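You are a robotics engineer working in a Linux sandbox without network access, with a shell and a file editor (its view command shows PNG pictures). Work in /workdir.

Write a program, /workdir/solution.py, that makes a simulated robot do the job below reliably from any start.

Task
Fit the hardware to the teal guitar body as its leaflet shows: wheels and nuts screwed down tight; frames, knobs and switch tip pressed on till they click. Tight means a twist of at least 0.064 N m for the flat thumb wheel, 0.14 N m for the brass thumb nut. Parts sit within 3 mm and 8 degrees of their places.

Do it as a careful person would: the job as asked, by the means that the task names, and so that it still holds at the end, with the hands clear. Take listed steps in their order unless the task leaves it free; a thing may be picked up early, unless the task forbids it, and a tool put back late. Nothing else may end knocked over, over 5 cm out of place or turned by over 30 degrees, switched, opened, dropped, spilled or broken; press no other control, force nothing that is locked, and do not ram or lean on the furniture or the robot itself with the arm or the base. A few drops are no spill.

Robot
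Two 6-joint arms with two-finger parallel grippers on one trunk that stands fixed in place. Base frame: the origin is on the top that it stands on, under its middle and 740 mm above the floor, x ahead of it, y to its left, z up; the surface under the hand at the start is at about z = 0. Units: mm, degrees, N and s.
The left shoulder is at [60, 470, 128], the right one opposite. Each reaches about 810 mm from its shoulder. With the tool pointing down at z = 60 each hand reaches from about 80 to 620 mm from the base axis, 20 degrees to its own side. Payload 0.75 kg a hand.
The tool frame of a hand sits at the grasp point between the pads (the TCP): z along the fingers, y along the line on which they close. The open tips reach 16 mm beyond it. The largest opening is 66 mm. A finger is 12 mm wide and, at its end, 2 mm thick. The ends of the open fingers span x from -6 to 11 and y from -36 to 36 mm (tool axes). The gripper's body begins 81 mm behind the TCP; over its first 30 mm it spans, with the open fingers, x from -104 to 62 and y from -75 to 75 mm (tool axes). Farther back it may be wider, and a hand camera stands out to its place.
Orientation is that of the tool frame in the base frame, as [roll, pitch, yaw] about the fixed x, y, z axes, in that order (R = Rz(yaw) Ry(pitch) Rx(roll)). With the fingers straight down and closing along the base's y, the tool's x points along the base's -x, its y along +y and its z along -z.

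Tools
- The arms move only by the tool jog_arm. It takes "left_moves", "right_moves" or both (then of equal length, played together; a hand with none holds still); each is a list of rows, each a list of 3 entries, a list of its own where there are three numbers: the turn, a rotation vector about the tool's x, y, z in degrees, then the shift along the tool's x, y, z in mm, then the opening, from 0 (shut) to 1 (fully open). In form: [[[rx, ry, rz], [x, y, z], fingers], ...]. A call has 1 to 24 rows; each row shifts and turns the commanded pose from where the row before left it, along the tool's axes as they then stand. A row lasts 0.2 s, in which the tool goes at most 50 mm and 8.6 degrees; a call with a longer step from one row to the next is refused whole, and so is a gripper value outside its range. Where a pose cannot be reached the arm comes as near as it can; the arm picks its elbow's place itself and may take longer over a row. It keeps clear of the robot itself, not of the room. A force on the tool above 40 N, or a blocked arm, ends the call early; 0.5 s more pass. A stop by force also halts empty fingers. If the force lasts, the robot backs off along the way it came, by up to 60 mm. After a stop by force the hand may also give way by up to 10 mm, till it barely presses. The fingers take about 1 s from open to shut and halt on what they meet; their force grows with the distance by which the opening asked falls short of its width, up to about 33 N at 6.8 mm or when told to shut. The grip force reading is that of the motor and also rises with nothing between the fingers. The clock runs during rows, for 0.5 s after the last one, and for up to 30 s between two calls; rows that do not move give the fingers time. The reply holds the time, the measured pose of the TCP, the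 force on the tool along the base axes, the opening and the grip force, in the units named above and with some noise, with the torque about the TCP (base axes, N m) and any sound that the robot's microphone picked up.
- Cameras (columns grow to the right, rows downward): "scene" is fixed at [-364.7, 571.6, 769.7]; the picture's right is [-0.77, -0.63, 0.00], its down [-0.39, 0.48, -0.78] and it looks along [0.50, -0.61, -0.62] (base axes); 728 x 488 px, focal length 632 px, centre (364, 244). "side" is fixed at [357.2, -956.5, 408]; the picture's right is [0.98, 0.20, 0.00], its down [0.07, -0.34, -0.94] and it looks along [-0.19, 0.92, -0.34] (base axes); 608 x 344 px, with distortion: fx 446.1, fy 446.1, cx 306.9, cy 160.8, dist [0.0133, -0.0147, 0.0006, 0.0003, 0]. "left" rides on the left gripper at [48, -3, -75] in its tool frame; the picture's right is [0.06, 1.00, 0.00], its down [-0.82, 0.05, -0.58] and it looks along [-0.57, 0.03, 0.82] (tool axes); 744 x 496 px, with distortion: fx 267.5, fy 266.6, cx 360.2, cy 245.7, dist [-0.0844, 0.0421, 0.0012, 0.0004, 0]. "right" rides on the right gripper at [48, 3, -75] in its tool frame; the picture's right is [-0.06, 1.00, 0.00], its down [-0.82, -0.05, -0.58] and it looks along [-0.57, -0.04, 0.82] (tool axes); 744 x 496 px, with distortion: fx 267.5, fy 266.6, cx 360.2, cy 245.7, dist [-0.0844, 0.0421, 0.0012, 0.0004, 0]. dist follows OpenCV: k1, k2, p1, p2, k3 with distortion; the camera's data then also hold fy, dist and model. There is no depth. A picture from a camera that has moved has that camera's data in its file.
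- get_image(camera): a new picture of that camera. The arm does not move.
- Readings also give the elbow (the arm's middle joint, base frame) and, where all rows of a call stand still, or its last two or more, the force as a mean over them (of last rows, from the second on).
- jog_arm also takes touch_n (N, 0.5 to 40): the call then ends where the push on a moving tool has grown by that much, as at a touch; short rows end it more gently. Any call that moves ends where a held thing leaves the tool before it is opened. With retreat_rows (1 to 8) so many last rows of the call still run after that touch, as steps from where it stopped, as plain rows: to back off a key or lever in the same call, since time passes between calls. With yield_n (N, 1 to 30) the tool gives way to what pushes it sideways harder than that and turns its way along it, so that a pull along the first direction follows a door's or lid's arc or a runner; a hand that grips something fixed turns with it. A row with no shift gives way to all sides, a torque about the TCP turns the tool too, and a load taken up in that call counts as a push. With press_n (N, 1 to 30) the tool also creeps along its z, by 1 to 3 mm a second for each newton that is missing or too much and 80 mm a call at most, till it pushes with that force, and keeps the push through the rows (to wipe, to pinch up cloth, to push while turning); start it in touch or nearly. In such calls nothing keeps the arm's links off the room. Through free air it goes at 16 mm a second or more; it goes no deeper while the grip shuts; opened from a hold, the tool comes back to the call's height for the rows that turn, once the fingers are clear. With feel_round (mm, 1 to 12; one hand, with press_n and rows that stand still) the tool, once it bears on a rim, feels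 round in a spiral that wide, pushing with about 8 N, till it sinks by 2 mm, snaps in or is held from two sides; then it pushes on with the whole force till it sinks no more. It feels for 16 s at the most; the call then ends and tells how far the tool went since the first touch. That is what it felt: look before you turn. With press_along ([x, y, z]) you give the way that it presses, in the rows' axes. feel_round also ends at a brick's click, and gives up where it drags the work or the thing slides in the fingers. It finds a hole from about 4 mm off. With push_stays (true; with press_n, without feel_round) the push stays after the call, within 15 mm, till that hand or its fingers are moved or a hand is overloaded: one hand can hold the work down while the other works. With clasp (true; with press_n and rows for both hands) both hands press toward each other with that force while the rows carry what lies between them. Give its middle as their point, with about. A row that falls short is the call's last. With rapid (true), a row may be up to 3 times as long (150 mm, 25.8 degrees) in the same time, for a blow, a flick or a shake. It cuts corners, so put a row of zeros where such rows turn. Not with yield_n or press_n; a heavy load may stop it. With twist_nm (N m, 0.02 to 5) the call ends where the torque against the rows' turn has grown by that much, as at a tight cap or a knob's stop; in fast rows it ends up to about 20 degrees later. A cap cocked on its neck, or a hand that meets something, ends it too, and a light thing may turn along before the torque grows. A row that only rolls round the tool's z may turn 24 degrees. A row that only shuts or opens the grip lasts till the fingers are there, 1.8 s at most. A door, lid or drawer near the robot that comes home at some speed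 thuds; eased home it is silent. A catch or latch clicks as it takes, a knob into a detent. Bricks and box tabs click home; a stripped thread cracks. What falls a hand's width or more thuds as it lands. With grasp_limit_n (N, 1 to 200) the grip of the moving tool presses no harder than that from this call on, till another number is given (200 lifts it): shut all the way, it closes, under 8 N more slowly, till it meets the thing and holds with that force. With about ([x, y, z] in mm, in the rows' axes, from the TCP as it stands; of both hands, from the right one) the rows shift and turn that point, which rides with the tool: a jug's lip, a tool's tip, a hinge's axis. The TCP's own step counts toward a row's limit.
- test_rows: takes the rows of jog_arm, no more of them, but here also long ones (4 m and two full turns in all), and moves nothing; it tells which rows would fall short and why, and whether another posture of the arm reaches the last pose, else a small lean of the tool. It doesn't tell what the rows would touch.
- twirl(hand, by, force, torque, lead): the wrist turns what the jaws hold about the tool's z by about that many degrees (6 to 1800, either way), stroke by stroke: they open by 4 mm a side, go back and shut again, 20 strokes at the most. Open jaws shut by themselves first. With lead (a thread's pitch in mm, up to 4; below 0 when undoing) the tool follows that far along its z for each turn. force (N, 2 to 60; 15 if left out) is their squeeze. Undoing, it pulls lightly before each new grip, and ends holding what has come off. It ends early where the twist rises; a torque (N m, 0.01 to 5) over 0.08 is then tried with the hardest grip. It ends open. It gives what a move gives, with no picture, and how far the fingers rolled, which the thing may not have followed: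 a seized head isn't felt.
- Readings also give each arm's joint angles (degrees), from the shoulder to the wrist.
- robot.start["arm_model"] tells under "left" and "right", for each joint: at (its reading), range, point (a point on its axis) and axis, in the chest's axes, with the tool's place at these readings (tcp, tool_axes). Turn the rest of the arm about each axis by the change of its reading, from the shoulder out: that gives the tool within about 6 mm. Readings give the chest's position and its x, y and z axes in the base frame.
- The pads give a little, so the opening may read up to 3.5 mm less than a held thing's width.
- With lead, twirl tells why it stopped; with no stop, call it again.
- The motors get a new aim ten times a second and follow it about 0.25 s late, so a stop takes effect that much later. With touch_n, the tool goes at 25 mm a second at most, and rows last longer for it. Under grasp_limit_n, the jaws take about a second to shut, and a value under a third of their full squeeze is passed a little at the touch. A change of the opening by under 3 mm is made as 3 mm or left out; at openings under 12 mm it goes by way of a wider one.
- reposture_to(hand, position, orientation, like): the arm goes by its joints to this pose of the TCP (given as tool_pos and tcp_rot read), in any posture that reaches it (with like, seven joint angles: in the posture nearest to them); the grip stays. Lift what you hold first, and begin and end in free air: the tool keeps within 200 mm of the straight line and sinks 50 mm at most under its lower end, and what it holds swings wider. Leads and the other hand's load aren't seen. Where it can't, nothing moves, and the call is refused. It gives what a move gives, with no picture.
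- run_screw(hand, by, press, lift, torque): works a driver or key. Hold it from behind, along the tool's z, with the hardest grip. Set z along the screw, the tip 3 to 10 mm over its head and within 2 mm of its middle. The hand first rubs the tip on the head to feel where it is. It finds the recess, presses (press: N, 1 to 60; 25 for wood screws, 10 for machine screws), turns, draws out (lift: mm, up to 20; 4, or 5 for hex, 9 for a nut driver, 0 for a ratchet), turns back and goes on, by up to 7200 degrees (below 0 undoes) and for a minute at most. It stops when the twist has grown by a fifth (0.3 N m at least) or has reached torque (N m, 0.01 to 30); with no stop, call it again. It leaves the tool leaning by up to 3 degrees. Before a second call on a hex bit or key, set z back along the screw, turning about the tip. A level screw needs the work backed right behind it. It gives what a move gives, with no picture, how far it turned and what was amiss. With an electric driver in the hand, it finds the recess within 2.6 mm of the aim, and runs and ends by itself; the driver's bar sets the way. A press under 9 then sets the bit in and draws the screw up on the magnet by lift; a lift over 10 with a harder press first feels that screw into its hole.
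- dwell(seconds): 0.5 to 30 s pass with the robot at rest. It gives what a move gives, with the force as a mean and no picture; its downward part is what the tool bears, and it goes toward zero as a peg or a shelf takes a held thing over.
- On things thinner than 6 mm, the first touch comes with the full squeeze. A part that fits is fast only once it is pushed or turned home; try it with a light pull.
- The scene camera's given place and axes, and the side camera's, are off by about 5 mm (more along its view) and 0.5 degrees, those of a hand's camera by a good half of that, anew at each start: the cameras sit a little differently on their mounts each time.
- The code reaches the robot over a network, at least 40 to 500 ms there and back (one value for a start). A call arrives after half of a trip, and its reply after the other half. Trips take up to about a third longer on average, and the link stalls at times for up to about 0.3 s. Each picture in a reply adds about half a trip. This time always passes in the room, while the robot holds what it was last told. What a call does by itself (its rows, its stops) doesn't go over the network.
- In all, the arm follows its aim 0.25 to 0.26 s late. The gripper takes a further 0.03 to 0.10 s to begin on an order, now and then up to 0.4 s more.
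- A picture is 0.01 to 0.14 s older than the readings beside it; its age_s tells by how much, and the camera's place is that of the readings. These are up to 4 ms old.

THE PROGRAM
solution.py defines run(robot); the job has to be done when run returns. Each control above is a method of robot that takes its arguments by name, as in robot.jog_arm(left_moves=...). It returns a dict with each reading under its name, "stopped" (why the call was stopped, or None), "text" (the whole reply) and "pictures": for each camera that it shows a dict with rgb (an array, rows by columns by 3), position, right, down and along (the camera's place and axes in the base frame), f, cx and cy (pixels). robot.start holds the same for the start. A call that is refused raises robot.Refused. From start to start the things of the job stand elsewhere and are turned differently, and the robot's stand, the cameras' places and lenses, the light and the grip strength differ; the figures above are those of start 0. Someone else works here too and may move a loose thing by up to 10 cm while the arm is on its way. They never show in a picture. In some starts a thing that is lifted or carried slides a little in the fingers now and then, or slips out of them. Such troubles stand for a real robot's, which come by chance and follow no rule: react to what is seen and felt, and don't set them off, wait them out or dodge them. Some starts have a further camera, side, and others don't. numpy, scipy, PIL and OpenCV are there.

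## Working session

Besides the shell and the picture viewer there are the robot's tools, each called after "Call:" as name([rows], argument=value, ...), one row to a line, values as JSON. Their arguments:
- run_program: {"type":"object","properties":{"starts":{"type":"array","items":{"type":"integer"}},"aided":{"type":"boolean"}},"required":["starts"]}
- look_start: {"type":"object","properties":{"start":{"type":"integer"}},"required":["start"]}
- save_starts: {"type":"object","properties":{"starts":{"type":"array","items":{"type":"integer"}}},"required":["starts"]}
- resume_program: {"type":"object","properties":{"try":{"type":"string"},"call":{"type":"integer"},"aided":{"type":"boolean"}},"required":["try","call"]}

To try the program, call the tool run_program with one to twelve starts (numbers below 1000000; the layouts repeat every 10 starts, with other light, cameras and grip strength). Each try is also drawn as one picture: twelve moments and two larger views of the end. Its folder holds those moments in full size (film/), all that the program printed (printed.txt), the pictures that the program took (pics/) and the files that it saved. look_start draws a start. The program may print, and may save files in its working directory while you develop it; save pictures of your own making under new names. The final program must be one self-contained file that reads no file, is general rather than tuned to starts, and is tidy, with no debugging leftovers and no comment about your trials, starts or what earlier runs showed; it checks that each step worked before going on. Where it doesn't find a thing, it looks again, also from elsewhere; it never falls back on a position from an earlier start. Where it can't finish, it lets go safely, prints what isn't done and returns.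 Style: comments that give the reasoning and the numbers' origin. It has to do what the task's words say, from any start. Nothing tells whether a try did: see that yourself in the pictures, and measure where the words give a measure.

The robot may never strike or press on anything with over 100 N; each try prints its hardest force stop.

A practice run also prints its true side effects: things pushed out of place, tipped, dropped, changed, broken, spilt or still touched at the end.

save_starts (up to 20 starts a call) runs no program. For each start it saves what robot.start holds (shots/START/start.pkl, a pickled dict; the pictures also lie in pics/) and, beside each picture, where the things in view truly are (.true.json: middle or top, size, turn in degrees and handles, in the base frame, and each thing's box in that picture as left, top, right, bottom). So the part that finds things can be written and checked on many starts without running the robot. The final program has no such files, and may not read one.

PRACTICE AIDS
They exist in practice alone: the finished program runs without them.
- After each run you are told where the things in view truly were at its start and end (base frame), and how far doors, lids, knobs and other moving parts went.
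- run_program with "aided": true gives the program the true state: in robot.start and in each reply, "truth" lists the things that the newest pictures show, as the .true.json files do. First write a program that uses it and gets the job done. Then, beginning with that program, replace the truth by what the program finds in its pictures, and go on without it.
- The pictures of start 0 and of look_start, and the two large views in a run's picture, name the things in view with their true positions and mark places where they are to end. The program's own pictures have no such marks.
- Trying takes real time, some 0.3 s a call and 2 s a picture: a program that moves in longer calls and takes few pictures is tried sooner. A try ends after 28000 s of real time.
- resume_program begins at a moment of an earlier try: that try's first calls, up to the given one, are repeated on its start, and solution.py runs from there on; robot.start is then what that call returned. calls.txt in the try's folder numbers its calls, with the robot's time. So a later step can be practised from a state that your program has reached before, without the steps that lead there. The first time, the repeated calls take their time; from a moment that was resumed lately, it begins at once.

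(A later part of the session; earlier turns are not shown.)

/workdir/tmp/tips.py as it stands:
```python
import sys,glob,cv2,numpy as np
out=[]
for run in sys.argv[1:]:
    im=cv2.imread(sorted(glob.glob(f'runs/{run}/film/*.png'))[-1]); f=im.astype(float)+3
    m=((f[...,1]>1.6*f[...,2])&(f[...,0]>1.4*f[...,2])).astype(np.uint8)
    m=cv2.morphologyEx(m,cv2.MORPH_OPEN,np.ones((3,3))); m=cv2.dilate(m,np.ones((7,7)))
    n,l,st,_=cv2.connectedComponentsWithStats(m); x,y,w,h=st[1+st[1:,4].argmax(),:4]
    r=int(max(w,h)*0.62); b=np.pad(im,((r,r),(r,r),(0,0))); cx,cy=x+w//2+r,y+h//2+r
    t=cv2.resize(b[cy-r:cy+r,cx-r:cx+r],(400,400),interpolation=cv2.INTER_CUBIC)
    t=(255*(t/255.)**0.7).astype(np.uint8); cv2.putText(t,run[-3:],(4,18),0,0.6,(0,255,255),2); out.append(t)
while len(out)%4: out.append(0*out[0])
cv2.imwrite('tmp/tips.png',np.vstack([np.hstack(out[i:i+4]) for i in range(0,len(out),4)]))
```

```bash
cd /workdir; grep -h 'rolls\|tipping\|DROPPED\|FETCHED\|TROUBLE\|no spot\|seek' runs/056_*8/notes.txt 2>/dev/null | head -40; ls runs | grep ^056; grep -n 'def plan_tipping' -A55 src/6_plan*
```

```text
[143] FETCHED 0
[143] tipping spots 121 -4.572051972771586 9.14673128118294
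[148] DROPPED [ 571.32 -358.91   45.4 ]
[163] seek bridge ['(568.3 -361.7 0.1|-0.2 0.1 104.3)'] T[574.0, -358.0] yaw 105.0 tilt 0 z [0.0, 14.0]
[177] rolls {0: np.float64(0.74), 90: np.float64(0.58), -90: np.float64(0.49)}
[177] FETCHED 1
[177] tipping spots 123 -5.795953626219269 11.732305480694095
[182] DROPPED [ 569.62 -451.3    42.16]
[197] seek bridge ['(556.9 -444.5 -0.0|-0.0 0.6 151.0)'] T[560.0, -439.0] yaw -28.0 tilt 90 z [0.0, 14.0]
[210] rolls {0: np.float64(0.14), 90: np.float64(0.27), -90: np.float64(0.34)}
[210] tipping spots 141 -6.503444685237868 13.011484065905336
[212] TROUBLE stopped in row 1 (right hand): the held thing left the tool
[231] seek bridge ['(547.1 -441.2 6.3|-1.0 -43.8 151.3)'] T[556.0, -439.0] yaw -29.0 tilt 139 z [-3.0, 17.0]
[264] seek bridge [] T[633.0, -436.0] yaw -29.0 tilt 139 z [-3.0, 17.0]
[279] seek bridge [] T[633.0, -436.0] yaw -29.0 tilt 139 z [-3.0, 17.0]
[374] seek bridge [] T[633.0, -436.0] yaw -29.0 tilt 139 z [-3.0, 17.0]
[454] seek bridge [] T[633.0, -436.0] yaw -29.0 tilt 139 z [-3.0, 17.0]
[454] TROUBLE it is nowhere to be seen
[471] seek bridge [] T[633.0, -436.0] yaw -29.0 tilt 139 z [-3.0, 17.0]
[486] seek bridge [] T[633.0, -436.0] yaw -29.0 tilt 139 z [-3.0, 17.0]
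[581] seek bridge [] T[633.0, -436.0] yaw -29.0 tilt 139 z [-3.0, 17.0]
[661] seek bridge [] T[633.0, -436.0] yaw -29.0 tilt 139 z [-3.0, 17.0]
[661] TROUBLE it is nowhere to be seen
[678] seek bridge [] T[633.0, -436.0] yaw -29.0 tilt 139 z [-3.0, 17.0]
[693] seek bridge [] T[633.0, -436.0] yaw -29.0 tilt 139 z [-3.0, 17.0]
[788] seek bridge [] T[633.0, -436.0] yaw -29.0 tilt 139 z [-3.0, 17.0]
[868] seek bridge [] T[633.0, -436.0] yaw -29.0 tilt 139 z [-3.0, 17.0]
[868] TROUBLE it is nowhere to be seen
[885] seek bridge [] T[633.0, -436.0] yaw -29.0 tilt 139 z [-3.0, 17.0]
[900] seek bridge [] T[633.0, -436.0] yaw -29.0 tilt 139 z [-3.0, 17.0]
[995] seek bridge [] T[633.0, -436.0] yaw -29.0 tilt 139 z [-3.0, 17.0]
[1075] seek bridge [] T[633.0, -436.0] yaw -29.0 tilt 139 z [-3.0, 17.0]
[1075] TROUBLE it is nowhere to be seen
    self.seek(step.kind)
  File "solution.py", line 2230, in seek
056_start1
056_start2
056_start4
056_start5
056_start8
056_start9
357:def plan_tipping(arm, bench, grip, roll):
358-    """A pose on a free spot for a bridge that is held with this roll, from which it falls over.
359-
360-    From its side it passes its balance after 41 degrees.  The hand can lean by 50, before its
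361-    rail comes down on the bench.
362-    """
363-    kind, terrain = SILVER_BRIDGE, bench.terrain()
364-    tilted, rims = resting(kind, turn(1, roll - np.sign(roll) * 50 * DEG)), corner_points(kind.shape)
365-    goals = np.array([standing(x + 330, y, 0, yaw) @ tilted
366-                      for x, y, yaw in grid((270, 30), (450, 30), (np.pi, 15 * DEG))])
367-    goals = goals[terrain.room(terrain.wide, goals, 1.2 * rims) > -3]
368-    tools = goals @ inv(grip)
369-    headroom = terrain.room(terrain.wide, tools, HAND_POINTS)
370-    cost = strain(arm, tools, PICK_RISE) + strain(arm, tools @ shift(z=-BACK_OUT)) - headroom.clip(0, 14) / 2
371-    cost[(headroom < 6) | (terrain.room(terrain.wide, tools, finger_points(kind.width)) < -3)] = np.inf
372-    note('tipping spots', np.isfinite(cost).sum(), cost.min(), headroom[cost.argmin()])   #D
373-    for i in np.nonzero(np.isfinite(cost))[0]:   # it has to be seen and taken again where it falls
374-        fallen = standing(*goals[i][:2, 3], 0, heading(goals[i]))
375-        cost[i] += min(Holds(arm, terrain, kind, fallen).cost.min(), 20) + 20 * bench.by_mat(kind, fallen)
376-    best = np.argsort(cost)[:40]
377-    return next((goals[i] for i in best if np.isfinite(cost[i]) and arm.allows(tools[i])), None)
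378-
379-
380-BACK_OUT = 25                   # by so much leaning fingers are drawn back to be clear of a part
381-DETOUR = 3.0                    # the cost of putting a part down and taking it up again
382-TRAVEL_HEIGHT = 90              # 20 mm over the tallest of the guitar's hardware
383-SIGHT = np.array([-0.33, 0, 0.944])   # tool axes; toward the part of the picture that the fingers leave free
384-
385-
386-def viewpoint(arm, terrain, point, distance, yaw, pitch=0.0):
387-    """A tool pose from which the camera sees the point, as near as may be to a yaw and pitch."""
388-    turns = grid((180 * DEG, 15 * DEG), (40 * DEG, 10 * DEG))
389-    tools = np.array([turn(2, yaw + a) @ turn(1, pitch + b) @ DOWN for a, b in turns])
390-    tools[:, :3, 3] = point - tools[:, :3, :3] @ (arm.mount[:3, 3] + distance * SIGHT)
391-    cost = strain(arm, tools) / 4 + ((turns / (40 * DEG, 20 * DEG)) ** 2).sum(1)
392-    room = terrain.room(terrain.wide, tools, np.vstack([HAND_POINTS, finger_points(arm.opening)]))
393-    cost[room < 25] = np.inf
394-    for i in np.argsort(cost)[:12]:
395-        if np.isfinite(cost[i]) and arm.allows(tools[i]):
396-            return tools[i]
397-    raise NoWay("the camera cannot get to see it")
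398-
399-
400-def parking(arm):
401-    """Out of the other hand's way and clear of the work, near to where the hands start."""
402-    return standing(300, 380 * np.sign(arm.shoulder[1]), 220) @ DOWN
403-
404-
405-def travel(arm, terrain, T, load=np.zeros((0, 3))):
406-    """Go up, swing over and come down at T.  load has the points of a held part, in tool axes."""
407-    points = np.vstack([HAND_POINTS, finger_points(arm.opening), load])
408-    margin = np.array([0, 2, 6, 2, 4, 0]) * DEG
409-
410-    def overhead(P):
411-        lack = max(TRAVEL_HEIGHT - apply(P, points)[:, 2].min(), 0)
412-        options = raised(np.array([P] * 11), np.linspace(lack, 0, 11))
```

```bash
cd /workdir; grep -n 'def roll_bridge_over' -B25 -A60 src/8_job*; cat mk.sh
```

```text
267-
268-    def check_grip(self):
269-        if not self.holding():
270-            raise Trouble("it is not between the fingers")
271-
272-    def shove(self, way):
273-        """Draw a pinched part across the bench, just clear of it, or lift it to a free spot."""
274-        arm, start = self.arm, self.arm.tool
275-        end = way.goal @ inv(way.start) @ start
276-        up, over = shift(z=4) @ start, shift(z=4) @ end
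277-        try:
278-            if way.purpose == "hoist":
279-                arm.move(shift(z=30) @ start, 8)
280-                self.go(arm, shift(z=25) @ end)
281-                arm.lower(end, 12)
282-            else:
283-                arm.follow([up] + arm.line(over, 8, up) + [end], touching=True)
284-            note('shoved', arm.miss(end), arm.force, arm.width)   #D
285-        finally:   # a pinch is no grip to go on with
286-            self.lost = apply(arm.tool, PAD)
287-            self.let_go()
288-
289-    def may_be_rolled(self, kind):
290-        return kind is SILVER_BRIDGE and self.bench.fall(kind) > TUMBLE
291-
292:    def roll_bridge_over(self):
293-        """If the held bridge is not upright, stand it on an edge and let it tip; False if it is."""
294-        arm, kind = self.arm, self.held
295-        roll, grip = bridge_roll(arm.look(), self.grip)
296-        if not roll:
297-            return False
298-        goal = plan_tipping(arm, self.bench, grip, roll)
299-        if goal is None:
300-            self.put_down()
301-            return True
302-        tool = goal @ inv(grip)
303-        self.go(arm, shift(z=30) @ tool)
304-        self.check_grip()
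305-        for height in (20, 13, 6):
306-            arm.move(shift(z=height) @ tool)
307-        arm.lower(tool, 12)
308-        note('tipping', fmt(goal), arm.miss(tool), arm.force)   #D
309-        arm.relax()
310-        arm.set_fingers(self.span + RELEASE_GAP)
311-        self.held, self.lost = None, apply(arm.tool, PAD)
312-        # Straight up, the lower finger would tip it back.
313-        arm.move(arm.tool @ shift(z=-BACK_OUT), 8)
314-        return True
315-
316-    def see_held(self, pictures):
317-        """Add a picture to those of the held part, and fit its pose between the fingers in all."""
318-        self.check_grip()
319-        pictures.append(self.arm.look())
320-        found = spot_in_hand(pictures, self.held, self.grip)
321-        note('in hand', fv(shift(*-PAD) @ found.pose @ inv(self.grip) @ shift(*PAD)), round(found.support, 2), found.count, 'w', self.arm.width)   #D
322-        if norm(middle(self.held, found.pose) - middle(self.held, self.grip)) > 2:   # it has slid
323-            self.grip = found.pose
324-        return found
325-
326-    def has_room(self, arm, tool):
327-        """Whether a planned pose still does after a close look has changed it."""
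328-        terrain = self.bench.terrain()
329-        return arm.reaches(tool) and terrain.room(terrain.wide, tool[None], HAND_POINTS)[0] > 0
330-
331-    def suiting(self, goals, rise):
332-        """Of these poses for the held part and all their spins, the one that suits its grip best."""
333-        kind, terrain = self.held, self.bench.terrain()
334-        goals = np.concatenate([spun(kind, goal) for goal in goals])
335-        cost, _ = effort(self.arm, terrain, kind, goals @ inv(self.grip), kind.width + SHUT_GAP, rise)
336-        return goals[cost.argmin()] if np.isfinite(cost.min()) else None
337-
338-    def spot_for_held(self, wanted):
339-        """Where to put the held part down: at the wanted pose, if there is one and the grip allows."""
340-        kind, taken, seen = self.held, self.grip, self.see_held([]).pose
341-        options = [] if wanted is None else [(seen, [wanted])]
342-        if options and norm(to_vector(inv(taken) @ seen)[3:]) < 12 * DEG:
343-            options.append((taken, [wanted]))   # set down so little askew, it falls flat by itself
344-        # One that has turned too far in the fingers to be laid flat is set on its lowest corner.
345-        free = [T for T in free_spots(self.bench.terrain(), kind) if not self.bench.by_mat(kind, T)]
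346-        hanging = resting(kind, pose((DOWN @ seen)[:3, :3]))
347-        for grip, goals in options + [(seen, free), (seen, [shift(*T[:2, 3]) @ hanging for T in free])]:
348-            self.grip = grip
349-            goal = self.suiting(goals, PICK_RISE)
350-            if goal is not None:
351-                return goal
352-        raise Trouble("there is no place to put it down")
#!/bin/bash
# usage: mk.sh [dev script]  -> builds solution.py (without a script: the final file, with the #D lines stripped)
cd /workdir
if [ -z "$1" ]; then cat src/[0-9]*.py | grep -v '#D$' > solution.py; else cat src/[0-9]*.py dev/harness.py "$@" > solution.py; fi
python3 -m py_compile solution.py && wc -l solution.py
```

```bash
cd /workdir; ./mk.sh; awk 'length>110' solution.py; grep -n 'note(\|crop(\|truth\|#D\|pickle\|open(' solution.py; cp solution.py old/final_e.py; rm -rf old/src_e; cp -r src old/src_e; python3 -m pyflakes solution.py 2>/dev/null | head; python3 - <<'E'
import ast,builtins,sys
src=open('/workdir/solution.py').read()
t=ast.parse(src)
import importlib.util
spec=importlib.util.spec_from_file_location('s','/workdir/solution.py'); m=importlib.util.module_from_spec(spec); spec.loader.exec_module(m)
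import symtable
def walk(tb):
    for s in tb.get_symbols():
        if s.is_global() and s.is_referenced() and not hasattr(m,s.get_name()) and not hasattr(builtins,s.get_name()):
            print('undefined',tb.get_name(),s.get_name())
    for c in tb.get_children(): walk(c)
walk(symtable.symtable(src,'s','exec'))
print('ok')
E
```

```text
2730 solution.py
undefined top x
undefined top y
undefined top at
ok
```

Call:
run_program(starts=[290,291,292,293,294,295,296,297,298,299])

```text
start 290: the program ran to its end; ended at 1766 s after 1468 calls; force stops 0; side effects: none; picture: runs/057_start290/film.png
truly, at the start (base frame, mm): silver pickup middle [85.0, 195.0, 17.0], turned 68.0 degrees; black pickup middle [299.0, 230.0, 17.0], turned -29.0 degrees; silver bridge middle [535.0, -346.0, 7.0], turned 93.0 degrees; black tailpiece middle [76.0, -309.0, 6.0], turned -106.0 degrees; black switch ring middle [432.0, 236.0, 16.0], turned -91.0 degrees; white pickguard middle [432.0, 341.0, 16.0], turned -91.0 degrees; cream pickup frame middle [195.0, 278.0, 5.0], turned -61.0 degrees; cream pickup frame middle [315.0, 327.0, 5.0], turned -68.0 degrees; flat thumb wheel middle [363.0, -299.0, 15.0], turned -94.0 degrees; brass thumb nut middle [266.0, -422.0, 6.0], turned -98.0 degrees; flat thumb wheel middle [418.0, -302.0, 15.0], turned -94.0 degrees; brass thumb nut middle [332.0, -426.0, 12.0], turned 137.0 degrees; gold guitar knob middle [191.0, -454.0, 8.0], turned -104.0 degrees; gold guitar knob middle [245.0, -258.0, 8.0], turned -179.0 degrees; black guitar knob middle [138.0, -103.0, 8.0], turned 57.0 degrees; black guitar knob middle [520.0, -270.0, 8.0], turned 73.0 degrees
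truly, at the end (base frame, mm): silver pickup middle [339.0, 28.0, 41.0], turned -90.0 degrees; black pickup middle [340.0, -58.0, 41.0], turned 91.0 degrees; silver bridge middle [339.0, -104.0, 59.0], turned 90.0 degrees; black tailpiece middle [339.0, -153.0, 51.0], turned -91.0 degrees; black switch ring middle [431.0, 98.0, 44.0], turned -46.0 degrees; white pickguard middle [264.0, 42.0, 51.0], turned -91.0 degrees; cream pickup frame middle [340.0, -58.0, 47.0], turned 92.0 degrees; cream pickup frame middle [340.0, 28.0, 47.0], turned -90.0 degrees; flat thumb wheel middle [377.0, -104.0, 49.0], turned -78.0 degrees; brass thumb nut middle [381.0, -152.0, 63.0], turned -84.0 degrees; flat thumb wheel middle [303.0, -104.0, 49.0], turned -61.0 degrees; brass thumb nut middle [299.0, -152.0, 63.0], turned 152.0 degrees; gold guitar knob middle [230.0, -94.0, 52.0], turned -45.0 degrees; gold guitar knob middle [250.0, -48.0, 52.0], turned -164.0 degrees; black guitar knob middle [257.0, -188.0, 52.0], turned 117.0 degrees; black guitar knob middle [233.0, -143.0, 52.0], turned 134.0 degrees

start 291: the program ran to its end; ended at 1781 s after 1120 calls; force stops 0; side effects: none; picture: runs/057_start291/film.png
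truly, at the start (base frame, mm): silver pickup middle [317.0, 229.0, 17.0], turned -28.0 degrees; black pickup middle [203.0, 268.0, 17.0], turned -9.0 degrees; silver bridge middle [135.0, -20.0, 7.0], turned 168.0 degrees; black tailpiece middle [255.0, -274.0, 6.0], turned -74.0 degrees; black switch ring middle [450.0, 240.0, 16.0], turned -90.0 degrees; white pickguard middle [448.0, 345.0, 16.0], turned -90.0 degrees; cream pickup frame middle [558.0, 315.0, 5.0], turned 170.0 degrees; cream pickup frame middle [293.0, 336.0, 5.0], turned -142.0 degrees; flat thumb wheel middle [355.0, -311.0, 15.0], turned -92.0 degrees; brass thumb nut middle [544.0, -246.0, 6.0], turned -36.0 degrees; flat thumb wheel middle [410.0, -313.0, 15.0], turned -92.0 degrees; brass thumb nut middle [72.0, -254.0, 6.0], turned 99.0 degrees; gold guitar knob middle [604.0, -350.0, 8.0], turned -155.0 degrees; gold guitar knob middle [47.0, -192.0, 8.0], turned -124.0 degrees; black guitar knob middle [133.0, -267.0, 8.0], turned -155.0 degrees; black guitar knob middle [521.0, -364.0, 8.0], turned -93.0 degrees
truly, at the end (base frame, mm): silver pickup middle [339.0, 26.0, 41.0], turned 89.0 degrees; black pickup middle [337.0, -60.0, 41.0], turned -91.0 degrees; silver bridge middle [336.0, -107.0, 59.0], turned -91.0 degrees; black tailpiece middle [336.0, -155.0, 51.0], turned 89.0 degrees; black switch ring middle [430.0, 94.0, 44.0], turned -45.0 degrees; white pickguard middle [263.0, 41.0, 51.0], turned -91.0 degrees; cream pickup frame middle [338.0, -60.0, 47.0], turned -90.0 degrees; cream pickup frame middle [339.0, 26.0, 47.0], turned -91.0 degrees; flat thumb wheel middle [374.0, -107.0, 49.0], turned -68.0 degrees; brass thumb nut middle [377.0, -155.0, 63.0],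 turned 96.0 degrees; flat thumb wheel middle [300.0, -106.0, 49.0], turned -56.0 degrees; brass thumb nut middle [295.0, -154.0, 63.0], turned 67.0 degrees; gold guitar knob middle [248.0, -49.0, 52.0], turned 40.0 degrees; gold guitar knob middle [227.0, -94.0, 52.0], turned -63.0 degrees; black guitar knob middle [252.0, -189.0, 52.0], turned 175.0 degrees; black guitar knob middle [229.0, -143.0, 52.0], turned -4.0 degrees

start 292: the program ran to its end; ended at 1535 s after 1045 calls; force stops 0; side effects: none; picture: runs/057_start292/film.png
truly, at the start (base frame, mm): silver pickup middle [120.0, 267.0, 17.0], turned -97.0 degrees; black pickup middle [390.0, 264.0, 17.0], turned 2.0 degrees; silver bridge middle [71.0, -316.0, 7.0], turned -71.0 degrees; black tailpiece middle [250.0, -329.0, 6.0], turned -86.0 degrees; black switch ring middle [496.0, 251.0, 16.0], turned -88.0 degrees; white pickguard middle [489.0, 356.0, 16.0], turned -88.0 degrees; cream pickup frame middle [109.0, -3.0, 5.0], turned -113.0 degrees; cream pickup frame middle [276.0, 237.0, 5.0], turned -67.0 degrees; flat thumb wheel middle [365.0, -305.0, 15.0], turned -90.0 degrees; brass thumb nut middle [328.0, -373.0, 6.0], turned 16.0 degrees; flat thumb wheel middle [420.0, -305.0, 15.0], turned -90.0 degrees; brass thumb nut middle [180.0, -263.0, 6.0], turned -74.0 degrees; gold guitar knob middle [521.0, -454.0, 8.0], turned 127.0 degrees; gold guitar knob middle [136.0, -186.0, 8.0], turned -154.0 degrees; black guitar knob middle [545.0, -348.0, 8.0], turned 35.0 degrees; black guitar knob middle [183.0, -383.0, 8.0], turned 148.0 degrees
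truly, at the end (base frame, mm): silver pickup middle [339.0, 25.0, 41.0], turned -91.0 degrees; black pickup middle [337.0, -61.0, 41.0], turned -89.0 degrees; silver bridge middle [337.0, -107.0, 59.0], turned -91.0 degrees; black tailpiece middle [336.0, -156.0, 51.0], turned -91.0 degrees; black switch ring middle [430.0, 95.0, 44.0], turned -24.0 degrees; white pickguard middle [263.0, 40.0, 51.0], turned -92.0 degrees; cream pickup frame middle [337.0, -61.0, 47.0], turned -88.0 degrees; cream pickup frame middle [338.0, 25.0, 47.0], turned -91.0 degrees; flat thumb wheel middle [374.0, -107.0, 49.0], turned -69.0 degrees; brass thumb nut middle [377.0, -156.0, 63.0], turned 52.0 degrees; flat thumb wheel middle [300.0, -107.0, 49.0], turned -54.0 degrees; brass thumb nut middle [295.0, -154.0, 63.0], turned -94.0 degrees; gold guitar knob middle [247.0, -50.0, 52.0], turned -174.0 degrees; gold guitar knob middle [227.0, -96.0, 52.0], turned -35.0 degrees; black guitar knob middle [229.0, -145.0, 52.0], turned 110.0 degrees; black guitar knob middle [253.0, -190.0, 52.0], turned -178.0 degrees

start 293: the program ran to its end; ended at 1492 s after 1152 calls; force stops 0; side effects: none; picture: runs/057_start293/film.png
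truly, at the start (base frame, mm): silver pickup middle [136.0, 221.0, 17.0], turned -84.0 degrees; black pickup middle [259.0, 302.0, 17.0], turned -7.0 degrees; silver bridge middle [537.0, -322.0, 7.0], turned -69.0 degrees; black tailpiece middle [242.0, -353.0, 6.0], turned -96.0 degrees; black switch ring middle [434.0, 235.0, 16.0], turned -93.0 degrees; white pickguard middle [438.0, 340.0, 16.0], turned -93.0 degrees; cream pickup frame middle [345.0, 242.0, 5.0], turned -91.0 degrees; cream pickup frame middle [566.0, 279.0, 5.0], turned 84.0 degrees; flat thumb wheel middle [365.0, -305.0, 15.0], turned -90.0 degrees; brass thumb nut middle [283.0, -399.0, 6.0], turned 103.0 degrees; flat thumb wheel middle [420.0, -305.0, 15.0], turned -90.0 degrees; brass thumb nut middle [231.0, -453.0, 6.0], turned 74.0 degrees; gold guitar knob middle [133.0, -142.0, 8.0], turned 61.0 degrees; gold guitar knob middle [291.0, -302.0, 8.0], turned -88.0 degrees; black guitar knob middle [9.0, -281.0, 8.0], turned -73.0 degrees; black guitar knob middle [36.0, -175.0, 8.0], turned -143.0 degrees
truly, at the end (base frame, mm): silver pickup middle [338.0, 25.0, 41.0], turned -92.0 degrees; black pickup middle [336.0, -61.0, 41.0], turned -91.0 degrees; silver bridge middle [335.0, -107.0, 59.0], turned -92.0 degrees; black tailpiece middle [334.0, -156.0, 51.0], turned -91.0 degrees; black switch ring middle [430.0, 93.0, 44.0], turned -50.0 degrees; white pickguard middle [263.0, 40.0, 51.0], turned -92.0 degrees; cream pickup frame middle [336.0, -61.0, 47.0], turned 90.0 degrees; cream pickup frame middle [338.0, 25.0, 47.0], turned 88.0 degrees; flat thumb wheel middle [298.0, -106.0, 49.0], turned -53.0 degrees; brass thumb nut middle [293.0, -154.0, 63.0], turned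 127.0 degrees; flat thumb wheel middle [372.0, -108.0, 49.0], turned -75.0 degrees; brass thumb nut middle [375.0, -156.0, 63.0], turned 97.0 degrees; gold guitar knob middle [226.0, -94.0, 52.0], turned 134.0 degrees; gold guitar knob middle [247.0, -49.0, 52.0], turned -60.0 degrees; black guitar knob middle [251.0, -189.0, 52.0], turned -89.0 degrees; black guitar knob middle [228.0, -144.0, 52.0], turned -84.0 degrees

start 294: the program ran to its end; ended at 1833 s after 1056 calls; force stops 0; side effects: none; picture: runs/057_start294/film.png
truly, at the start (base frame, mm): silver pickup middle [112.0, 203.0, 17.0], turned 78.0 degrees; black pickup middle [263.0, 373.0, 17.0], turned -59.0 degrees; silver bridge middle [294.0, -290.0, 7.0], turned -63.0 degrees; black tailpiece middle [552.0, -360.0, 6.0], turned 5.0 degrees; black switch ring middle [479.0, 267.0, 16.0], turned -116.0 degrees; white pickguard middle [524.0, 362.0, 16.0], turned -116.0 degrees; cream pickup frame middle [354.0, 309.0, 5.0], turned 6.0 degrees; cream pickup frame middle [218.0, 280.0, 5.0], turned 65.0 degrees; flat thumb wheel middle [381.0, -333.0, 15.0], turned -91.0 degrees; brass thumb nut middle [206.0, -387.0, 6.0], turned 111.0 degrees; flat thumb wheel middle [436.0, -333.0, 15.0], turned -91.0 degrees; brass thumb nut middle [437.0, -433.0, 12.0], turned 139.0 degrees; gold guitar knob middle [118.0, -204.0, 8.0], turned 89.0 degrees; gold guitar knob middle [45.0, -307.0, 8.0], turned 28.0 degrees; black guitar knob middle [312.0, -416.0, 8.0], turned 13.0 degrees; black guitar knob middle [152.0, -317.0, 8.0], turned 23.0 degrees
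truly, at the end (base frame, mm): silver pickup middle [338.0, 26.0, 41.0], turned -91.0 degrees; black pickup middle [337.0, -60.0, 41.0], turned 91.0 degrees; silver bridge middle [337.0, -107.0, 59.0], turned -90.0 degrees; black tailpiece middle [337.0, -155.0, 51.0], turned 89.0 degrees; black switch ring middle [430.0, 95.0, 44.0], turned 139.0 degrees; white pickguard middle [263.0, 41.0, 51.0], turned -91.0 degrees; cream pickup frame middle [338.0, -60.0, 47.0], turned -88.0 degrees; cream pickup frame middle [339.0, 26.0, 47.0], turned 89.0 degrees; flat thumb wheel middle [374.0, -107.0, 49.0], turned -69.0 degrees; brass thumb nut middle [378.0, -155.0, 63.0], turned 104.0 degrees; flat thumb wheel middle [300.0, -106.0, 49.0], turned -52.0 degrees; brass thumb nut middle [296.0, -154.0, 63.0], turned 122.0 degrees; gold guitar knob middle [248.0, -49.0, 52.0], turned 119.0 degrees; gold guitar knob middle [227.0, -95.0, 52.0], turned -32.0 degrees; black guitar knob middle [230.0, -144.0, 52.0], turned 71.0 degrees; black guitar knob middle [253.0, -189.0, 52.0], turned 23.0 degrees

start 295: the program ran to its end; ended at 2135 s after 1293 calls; force stops 0; side effects: none; picture: runs/057_start295/film.png
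truly, at the start (base frame, mm): silver pickup middle [330.0, 239.0, 17.0], turned -125.0 degrees; black pickup middle [317.0, 393.0, 17.0], turned -52.0 degrees; silver bridge middle [131.0, -138.0, 7.0], turned 157.0 degrees; black tailpiece middle [515.0, -398.0, 6.0], turned 144.0 degrees; black switch ring middle [438.0, 228.0, 16.0], turned -88.0 degrees; white pickguard middle [433.0, 333.0, 16.0], turned -88.0 degrees; cream pickup frame middle [585.0, 360.0, 5.0], turned -134.0 degrees; cream pickup frame middle [147.0, 273.0, 5.0], turned 6.0 degrees; flat thumb wheel middle [365.0, -305.0, 15.0], turned -90.0 degrees; brass thumb nut middle [333.0, -442.0, 10.0], turned 66.0 degrees; flat thumb wheel middle [420.0, -305.0, 15.0], turned -90.0 degrees; brass thumb nut middle [523.0, -179.0, 6.0], turned -91.0 degrees; gold guitar knob middle [221.0, -373.0, 8.0], turned 99.0 degrees; gold guitar knob middle [154.0, -292.0, 8.0], turned 107.0 degrees; black guitar knob middle [213.0, -268.0, 8.0], turned -172.0 degrees; black guitar knob middle [261.0, -317.0, 8.0], turned 140.0 degrees
truly, at the end (base frame, mm): silver pickup middle [339.0, 26.0, 41.0], turned -91.0 degrees; black pickup middle [338.0, -60.0, 41.0], turned 91.0 degrees; silver bridge middle [337.0, -106.0, 59.0], turned 89.0 degrees; black tailpiece middle [338.0, -155.0, 51.0], turned 89.0 degrees; black switch ring middle [429.0, 95.0, 44.0], turned -44.0 degrees; white pickguard middle [263.0, 41.0, 51.0], turned -91.0 degrees; cream pickup frame middle [338.0, -60.0, 47.0], turned -88.0 degrees; cream pickup frame middle [339.0, 26.0, 47.0], turned 89.0 degrees; flat thumb wheel middle [375.0, -106.0, 49.0], turned -71.0 degrees; brass thumb nut middle [296.0, -154.0, 63.0], turned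 50.0 degrees; flat thumb wheel middle [301.0, -106.0, 49.0], turned -56.0 degrees; brass thumb nut middle [378.0, -154.0, 63.0], turned 16.0 degrees; gold guitar knob middle [228.0, -95.0, 52.0], turned 129.0 degrees; gold guitar knob middle [248.0, -49.0, 52.0], turned 105.0 degrees; black guitar knob middle [230.0, -144.0, 52.0], turned -158.0 degrees; black guitar knob middle [254.0, -189.0, 52.0], turned 168.0 degrees

start 296: the program ran to its end; ended at 1634 s after 1209 calls; force stops 0; side effects: none; picture: runs/057_start296/film.png
truly, at the start (base frame, mm): silver pickup middle [227.0, 369.0, 17.0], turned 91.0 degrees; black pickup middle [566.0, 329.0, 17.0], turned 13.0 degrees; silver bridge middle [89.0, -123.0, 7.0], turned 156.0 degrees; black tailpiece middle [322.0, -268.0, 6.0], turned -101.0 degrees; black switch ring middle [367.0, 238.0, 16.0], turned -116.0 degrees; white pickguard middle [411.0, 333.0, 16.0], turned -116.0 degrees; cream pickup frame middle [113.0, 111.0, 5.0], turned -130.0 degrees; cream pickup frame middle [69.0, 235.0, 5.0], turned -50.0 degrees; flat thumb wheel middle [362.0, -347.0, 15.0], turned -82.0 degrees; brass thumb nut middle [516.0, -291.0, 6.0], turned -20.0 degrees; flat thumb wheel middle [416.0, -339.0, 15.0], turned -82.0 degrees; brass thumb nut middle [556.0, -419.0, 6.0], turned -85.0 degrees; gold guitar knob middle [155.0, -223.0, 8.0], turned -96.0 degrees; gold guitar knob middle [285.0, -445.0, 8.0], turned -165.0 degrees; black guitar knob middle [27.0, -316.0, 8.0], turned 139.0 degrees; black guitar knob middle [267.0, -354.0, 8.0], turned -40.0 degrees
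truly, at the end (base frame, mm): silver pickup middle [339.0, 27.0, 41.0], turned 90.0 degrees; black pickup middle [338.0, -59.0, 41.0], turned 89.0 degrees; silver bridge middle [338.0, -106.0, 59.0], turned 89.0 degrees; black tailpiece middle [336.0, -154.0, 51.0], turned -91.0 degrees; black switch ring middle [429.0, 96.0, 44.0], turned -41.0 degrees; white pickguard middle [264.0, 41.0, 51.0], turned -91.0 degrees; cream pickup frame middle [338.0, -60.0, 47.0], turned -91.0 degrees; cream pickup frame middle [339.0, 26.0, 47.0], turned 91.0 degrees; flat thumb wheel middle [374.0, -106.0, 49.0], turned -68.0 degrees; brass thumb nut middle [378.0, -154.0, 63.0], turned 65.0 degrees; flat thumb wheel middle [300.0, -105.0, 49.0], turned -39.0 degrees; brass thumb nut middle [296.0, -153.0, 63.0], turned -40.0 degrees; gold guitar knob middle [248.0, -49.0, 52.0], turned -94.0 degrees; gold guitar knob middle [227.0, -94.0, 52.0], turned -91.0 degrees; black guitar knob middle [253.0, -189.0, 52.0], turned 137.0 degrees; black guitar knob middle [230.0, -143.0, 52.0], turned 18.0 degrees

start 297: the program ran to its end; ended at 1424 s after 1089 calls; force stops 0; side effects: none; picture: runs/057_start297/film.png
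truly, at the start (base frame, mm): silver pickup middle [244.0, 285.0, 17.0], turned -107.0 degrees; black pickup middle [29.0, 142.0, 17.0], turned -146.0 degrees; silver bridge middle [254.0, -284.0, 7.0], turned -100.0 degrees; black tailpiece middle [256.0, -332.0, 6.0], turned -89.0 degrees; black switch ring middle [454.0, 262.0, 16.0], turned -96.0 degrees; white pickguard middle [463.0, 366.0, 16.0], turned -96.0 degrees; cream pickup frame middle [352.0, 229.0, 5.0], turned -86.0 degrees; cream pickup frame middle [336.0, 322.0, 5.0], turned -174.0 degrees; flat thumb wheel middle [377.0, -333.0, 15.0], turned -80.0 degrees; brass thumb nut middle [72.0, -223.0, 6.0], turned 127.0 degrees; flat thumb wheel middle [431.0, -324.0, 15.0], turned -80.0 degrees; brass thumb nut middle [423.0, -447.0, 12.0], turned -120.0 degrees; gold guitar knob middle [546.0, -351.0, 8.0], turned -14.0 degrees; gold guitar knob middle [268.0, -444.0, 8.0], turned -33.0 degrees; black guitar knob middle [151.0, -120.0, 8.0], turned 11.0 degrees; black guitar knob middle [188.0, -380.0, 8.0], turned -100.0 degrees
truly, at the end (base frame, mm): silver pickup middle [340.0, 29.0, 41.0], turned -90.0 degrees; black pickup middle [339.0, -58.0, 41.0], turned 91.0 degrees; silver bridge middle [339.0, -104.0, 59.0], turned -90.0 degrees; black tailpiece middle [339.0, -153.0, 51.0], turned -90.0 degrees; black switch ring middle [430.0, 98.0, 44.0], turned -51.0 degrees; white pickguard middle [264.0, 42.0, 51.0], turned -90.0 degrees; cream pickup frame middle [340.0, 28.0, 47.0], turned -90.0 degrees; cream pickup frame middle [340.0, -58.0, 47.0], turned 91.0 degrees; flat thumb wheel middle [377.0, -104.0, 49.0], turned -66.0 degrees; brass thumb nut middle [381.0, -152.0, 63.0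], turned 149.0 degrees; flat thumb wheel middle [303.0, -104.0, 49.0], turned -52.0 degrees; brass thumb nut middle [299.0, -152.0, 63.0], turned -71.0 degrees; gold guitar knob middle [250.0, -48.0, 52.0], turned 61.0 degrees; gold guitar knob middle [230.0, -94.0, 52.0], turned 42.0 degrees; black guitar knob middle [233.0, -143.0, 52.0], turned 86.0 degrees; black guitar knob middle [257.0, -188.0, 52.0], turned -25.0 degrees

start 298: the program ran to its end; ended at 1676 s after 1232 calls; force stops 0; side effects: none; picture: runs/057_start298/film.png
truly, at the start (base frame, mm): silver pickup middle [96.0, 89.0, 17.0], turned -127.0 degrees; black pickup middle [95.0, 297.0, 17.0], turned -166.0 degrees; silver bridge middle [249.0, -443.0, 7.0], turned 172.0 degrees; black tailpiece middle [247.0, -293.0, 6.0], turned 143.0 degrees; black switch ring middle [516.0, 269.0, 16.0], turned -63.0 degrees; white pickguard middle [467.0, 361.0, 16.0], turned -63.0 degrees; cream pickup frame middle [262.0, 274.0, 5.0], turned -91.0 degrees; cream pickup frame middle [375.0, 327.0, 5.0], turned 6.0 degrees; flat thumb wheel middle [332.0, -317.0, 15.0], turned -87.0 degrees; brass thumb nut middle [519.0, -317.0, 6.0], turned 167.0 degrees; flat thumb wheel middle [387.0, -314.0, 15.0], turned -87.0 degrees; brass thumb nut middle [384.0, -447.0, 12.0], turned -165.0 degrees; gold guitar knob middle [27.0, -160.0, 8.0], turned 134.0 degrees; gold guitar knob middle [124.0, -153.0, 8.0], turned -51.0 degrees; black guitar knob middle [172.0, -267.0, 8.0], turned -52.0 degrees; black guitar knob middle [63.0, -291.0, 8.0], turned 115.0 degrees
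truly, at the end (base frame, mm): silver pickup middle [339.0, 27.0, 41.0], turned 90.0 degrees; black pickup middle [339.0, -59.0, 41.0], turned 90.0 degrees; silver bridge middle [338.0, -105.0, 59.0], turned 90.0 degrees; black tailpiece middle [338.0, -153.0, 51.0], turned 90.0 degrees; black switch ring middle [429.0, 98.0, 44.0], turned 130.0 degrees; white pickguard middle [264.0, 42.0, 51.0], turned -91.0 degrees; cream pickup frame middle [339.0, 27.0, 47.0], turned -90.0 degrees; cream pickup frame middle [339.0, -59.0, 47.0], turned -89.0 degrees; flat thumb wheel middle [302.0, -104.0, 49.0], turned -51.0 degrees; brass thumb nut middle [297.0, -152.0, 63.0], turned -160.0 degrees; flat thumb wheel middle [376.0, -105.0, 49.0], turned -66.0 degrees; brass thumb nut middle [379.0, -153.0, 63.0], turned 176.0 degrees; gold guitar knob middle [229.0, -94.0, 52.0], turned -151.0 degrees; gold guitar knob middle [249.0, -48.0, 52.0], turned -6.0 degrees; black guitar knob middle [232.0, -143.0, 52.0], turned -37.0 degrees; black guitar knob middle [255.0, -188.0, 52.0], turned 171.0 degrees

start 299: the program ran to its end; ended at 1524 s after 1089 calls; force stops 0; side effects: none; picture: runs/057_start299/film.png
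truly, at the start (base frame, mm): silver pickup middle [64.0, 274.0, 17.0], turned 21.0 degrees; black pickup middle [87.0, 90.0, 17.0], turned -35.0 degrees; silver bridge middle [501.0, -380.0, 7.0], turned 24.0 degrees; black tailpiece middle [116.0, -132.0, 6.0], turned 70.0 degrees; black switch ring middle [504.0, 257.0, 16.0], turned -111.0 degrees; white pickguard middle [540.0, 356.0, 16.0], turned -111.0 degrees; cream pickup frame middle [289.0, 254.0, 5.0], turned 94.0 degrees; cream pickup frame middle [240.0, 384.0, 5.0], turned 112.0 degrees; flat thumb wheel middle [334.0, -330.0, 15.0], turned -94.0 degrees; brass thumb nut middle [319.0, -426.0, 12.0], turned 142.0 degrees; flat thumb wheel middle [388.0, -333.0, 15.0], turned -94.0 degrees; brass thumb nut middle [386.0, -266.0, 6.0], turned -103.0 degrees; gold guitar knob middle [257.0, -292.0, 8.0], turned -178.0 degrees; gold guitar knob middle [303.0, -266.0, 8.0], turned -24.0 degrees; black guitar knob middle [478.0, -459.0, 8.0], turned -63.0 degrees; black guitar knob middle [140.0, -280.0, 8.0], turned -59.0 degrees
truly, at the end (base frame, mm): silver pickup middle [340.0, 28.0, 41.0], turned 90.0 degrees; black pickup middle [339.0, -58.0, 41.0], turned 91.0 degrees; silver bridge middle [339.0, -105.0, 59.0], turned 90.0 degrees; black tailpiece middle [339.0, -153.0, 51.0], turned 90.0 degrees; black switch ring middle [430.0, 97.0, 44.0], turned 70.0 degrees; white pickguard middle [264.0, 43.0, 51.0], turned -90.0 degrees; cream pickup frame middle [340.0, 28.0, 47.0], turned 89.0 degrees; cream pickup frame middle [340.0, -58.0, 47.0], turned -89.0 degrees; flat thumb wheel middle [303.0, -104.0, 49.0], turned -63.0 degrees; brass thumb nut middle [381.0, -152.0, 63.0], turned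 -142.0 degrees; flat thumb wheel middle [377.0, -104.0, 49.0], turned -68.0 degrees; brass thumb nut middle [299.0, -152.0, 63.0], turned -105.0 degrees; gold guitar knob middle [250.0, -48.0, 52.0], turned -119.0 degrees; gold guitar knob middle [230.0, -94.0, 52.0], turned -10.0 degrees; black guitar knob middle [233.0, -143.0, 52.0], turned -170.0 degrees; black guitar knob middle [257.0, -188.0, 52.0], turned -59.0 degrees
```

```bash
cd /workdir; for d in runs/057_*; do echo "== $d"; cat $d/printed.txt; done; python3 tmp/tips.py $(ls runs | grep ^057); python3 tmp/episodes.py $(ls runs | grep ^057) | tail -60
```

```text
== runs/057_start290
== runs/057_start291
== runs/057_start292
== runs/057_start293
== runs/057_start294
== runs/057_start295
== runs/057_start296
== runs/057_start297
== runs/057_start298
== runs/057_start299
290 t= 712 views 5 around [ 106. -270.] | before: [(72, -302, 144), (73, -302, 125)] jogs 14 | after (77, -256, 142)
290 t=1436 views 5 around [144.   6.] | before: [(136, 11, 135), (134, -5, 138)] jogs 1 | after (241, -47, 127)
290 t=1474 views 5 around [167. -14.] | before: [(156, 3, 208), (241, -47, 127)] jogs 4 | after (118, 44, 139)
291 t= 727 views 5 around [ 115. -156.] | before: [(149, -23, 147), (150, -19, 123)] jogs 12 | after (142, -135, 141)
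293 t=1049 views 5 around [ 253. -379.] | before: [(282, -374, 135), (280, -366, 114)] jogs 9 | after (267, -335, 136)
293 t=1075 views 5 around [ 252. -378.] | before: [(249, -383, 214), (267, -335, 136)] jogs 1 | after (304, -417, 139)
294 t= 763 views 5 around [ 259. -288.] | before: [(294, -152, 172), (253, -309, 136)] jogs 1 | after (253, -381, 133)
295 t=1025 views 5 around [ 119. -193.] | before: [(112, -152, 144), (112, -152, 122)] jogs 10 | after (116, -222, 138)
296 t= 677 views 5 around [ 104. -176.] | before: [(158, -76, 107), (155, -79, 86)] jogs 10 | after (101, -199, 148)
297 t= 205 views 5 around [113. 233.] | before: [(123, 81, 93), (120, 83, 73)] jogs 10 | after (100, 244, 163)
297 t= 852 views 5 around [  81. -218.] | before: [(350, -136, 150), (62, -215, 146)] jogs 1 | after (103, -198, 138)
298 t= 205 views 5 around [110. 301.] | before: [(82, 313, 162), (78, 313, 147)] jogs 9 | after (122, 308, 163)
298 t=1272 views 5 around [ 458. -256.] | before: [(578, -340, 57), (473, -262, 141)] jogs 1 | after (576, -338, 56)
299 t= 179 views 5 around [106. 284.] | before: [(63, 269, 165), (63, 268, 145)] jogs 9 | after (95, 304, 153)
299 t=1213 views 5 around [ 116. -318.] | before: [(110, -365, 142), (106, -361, 122)] jogs 9 | after (143, -317, 139)
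```

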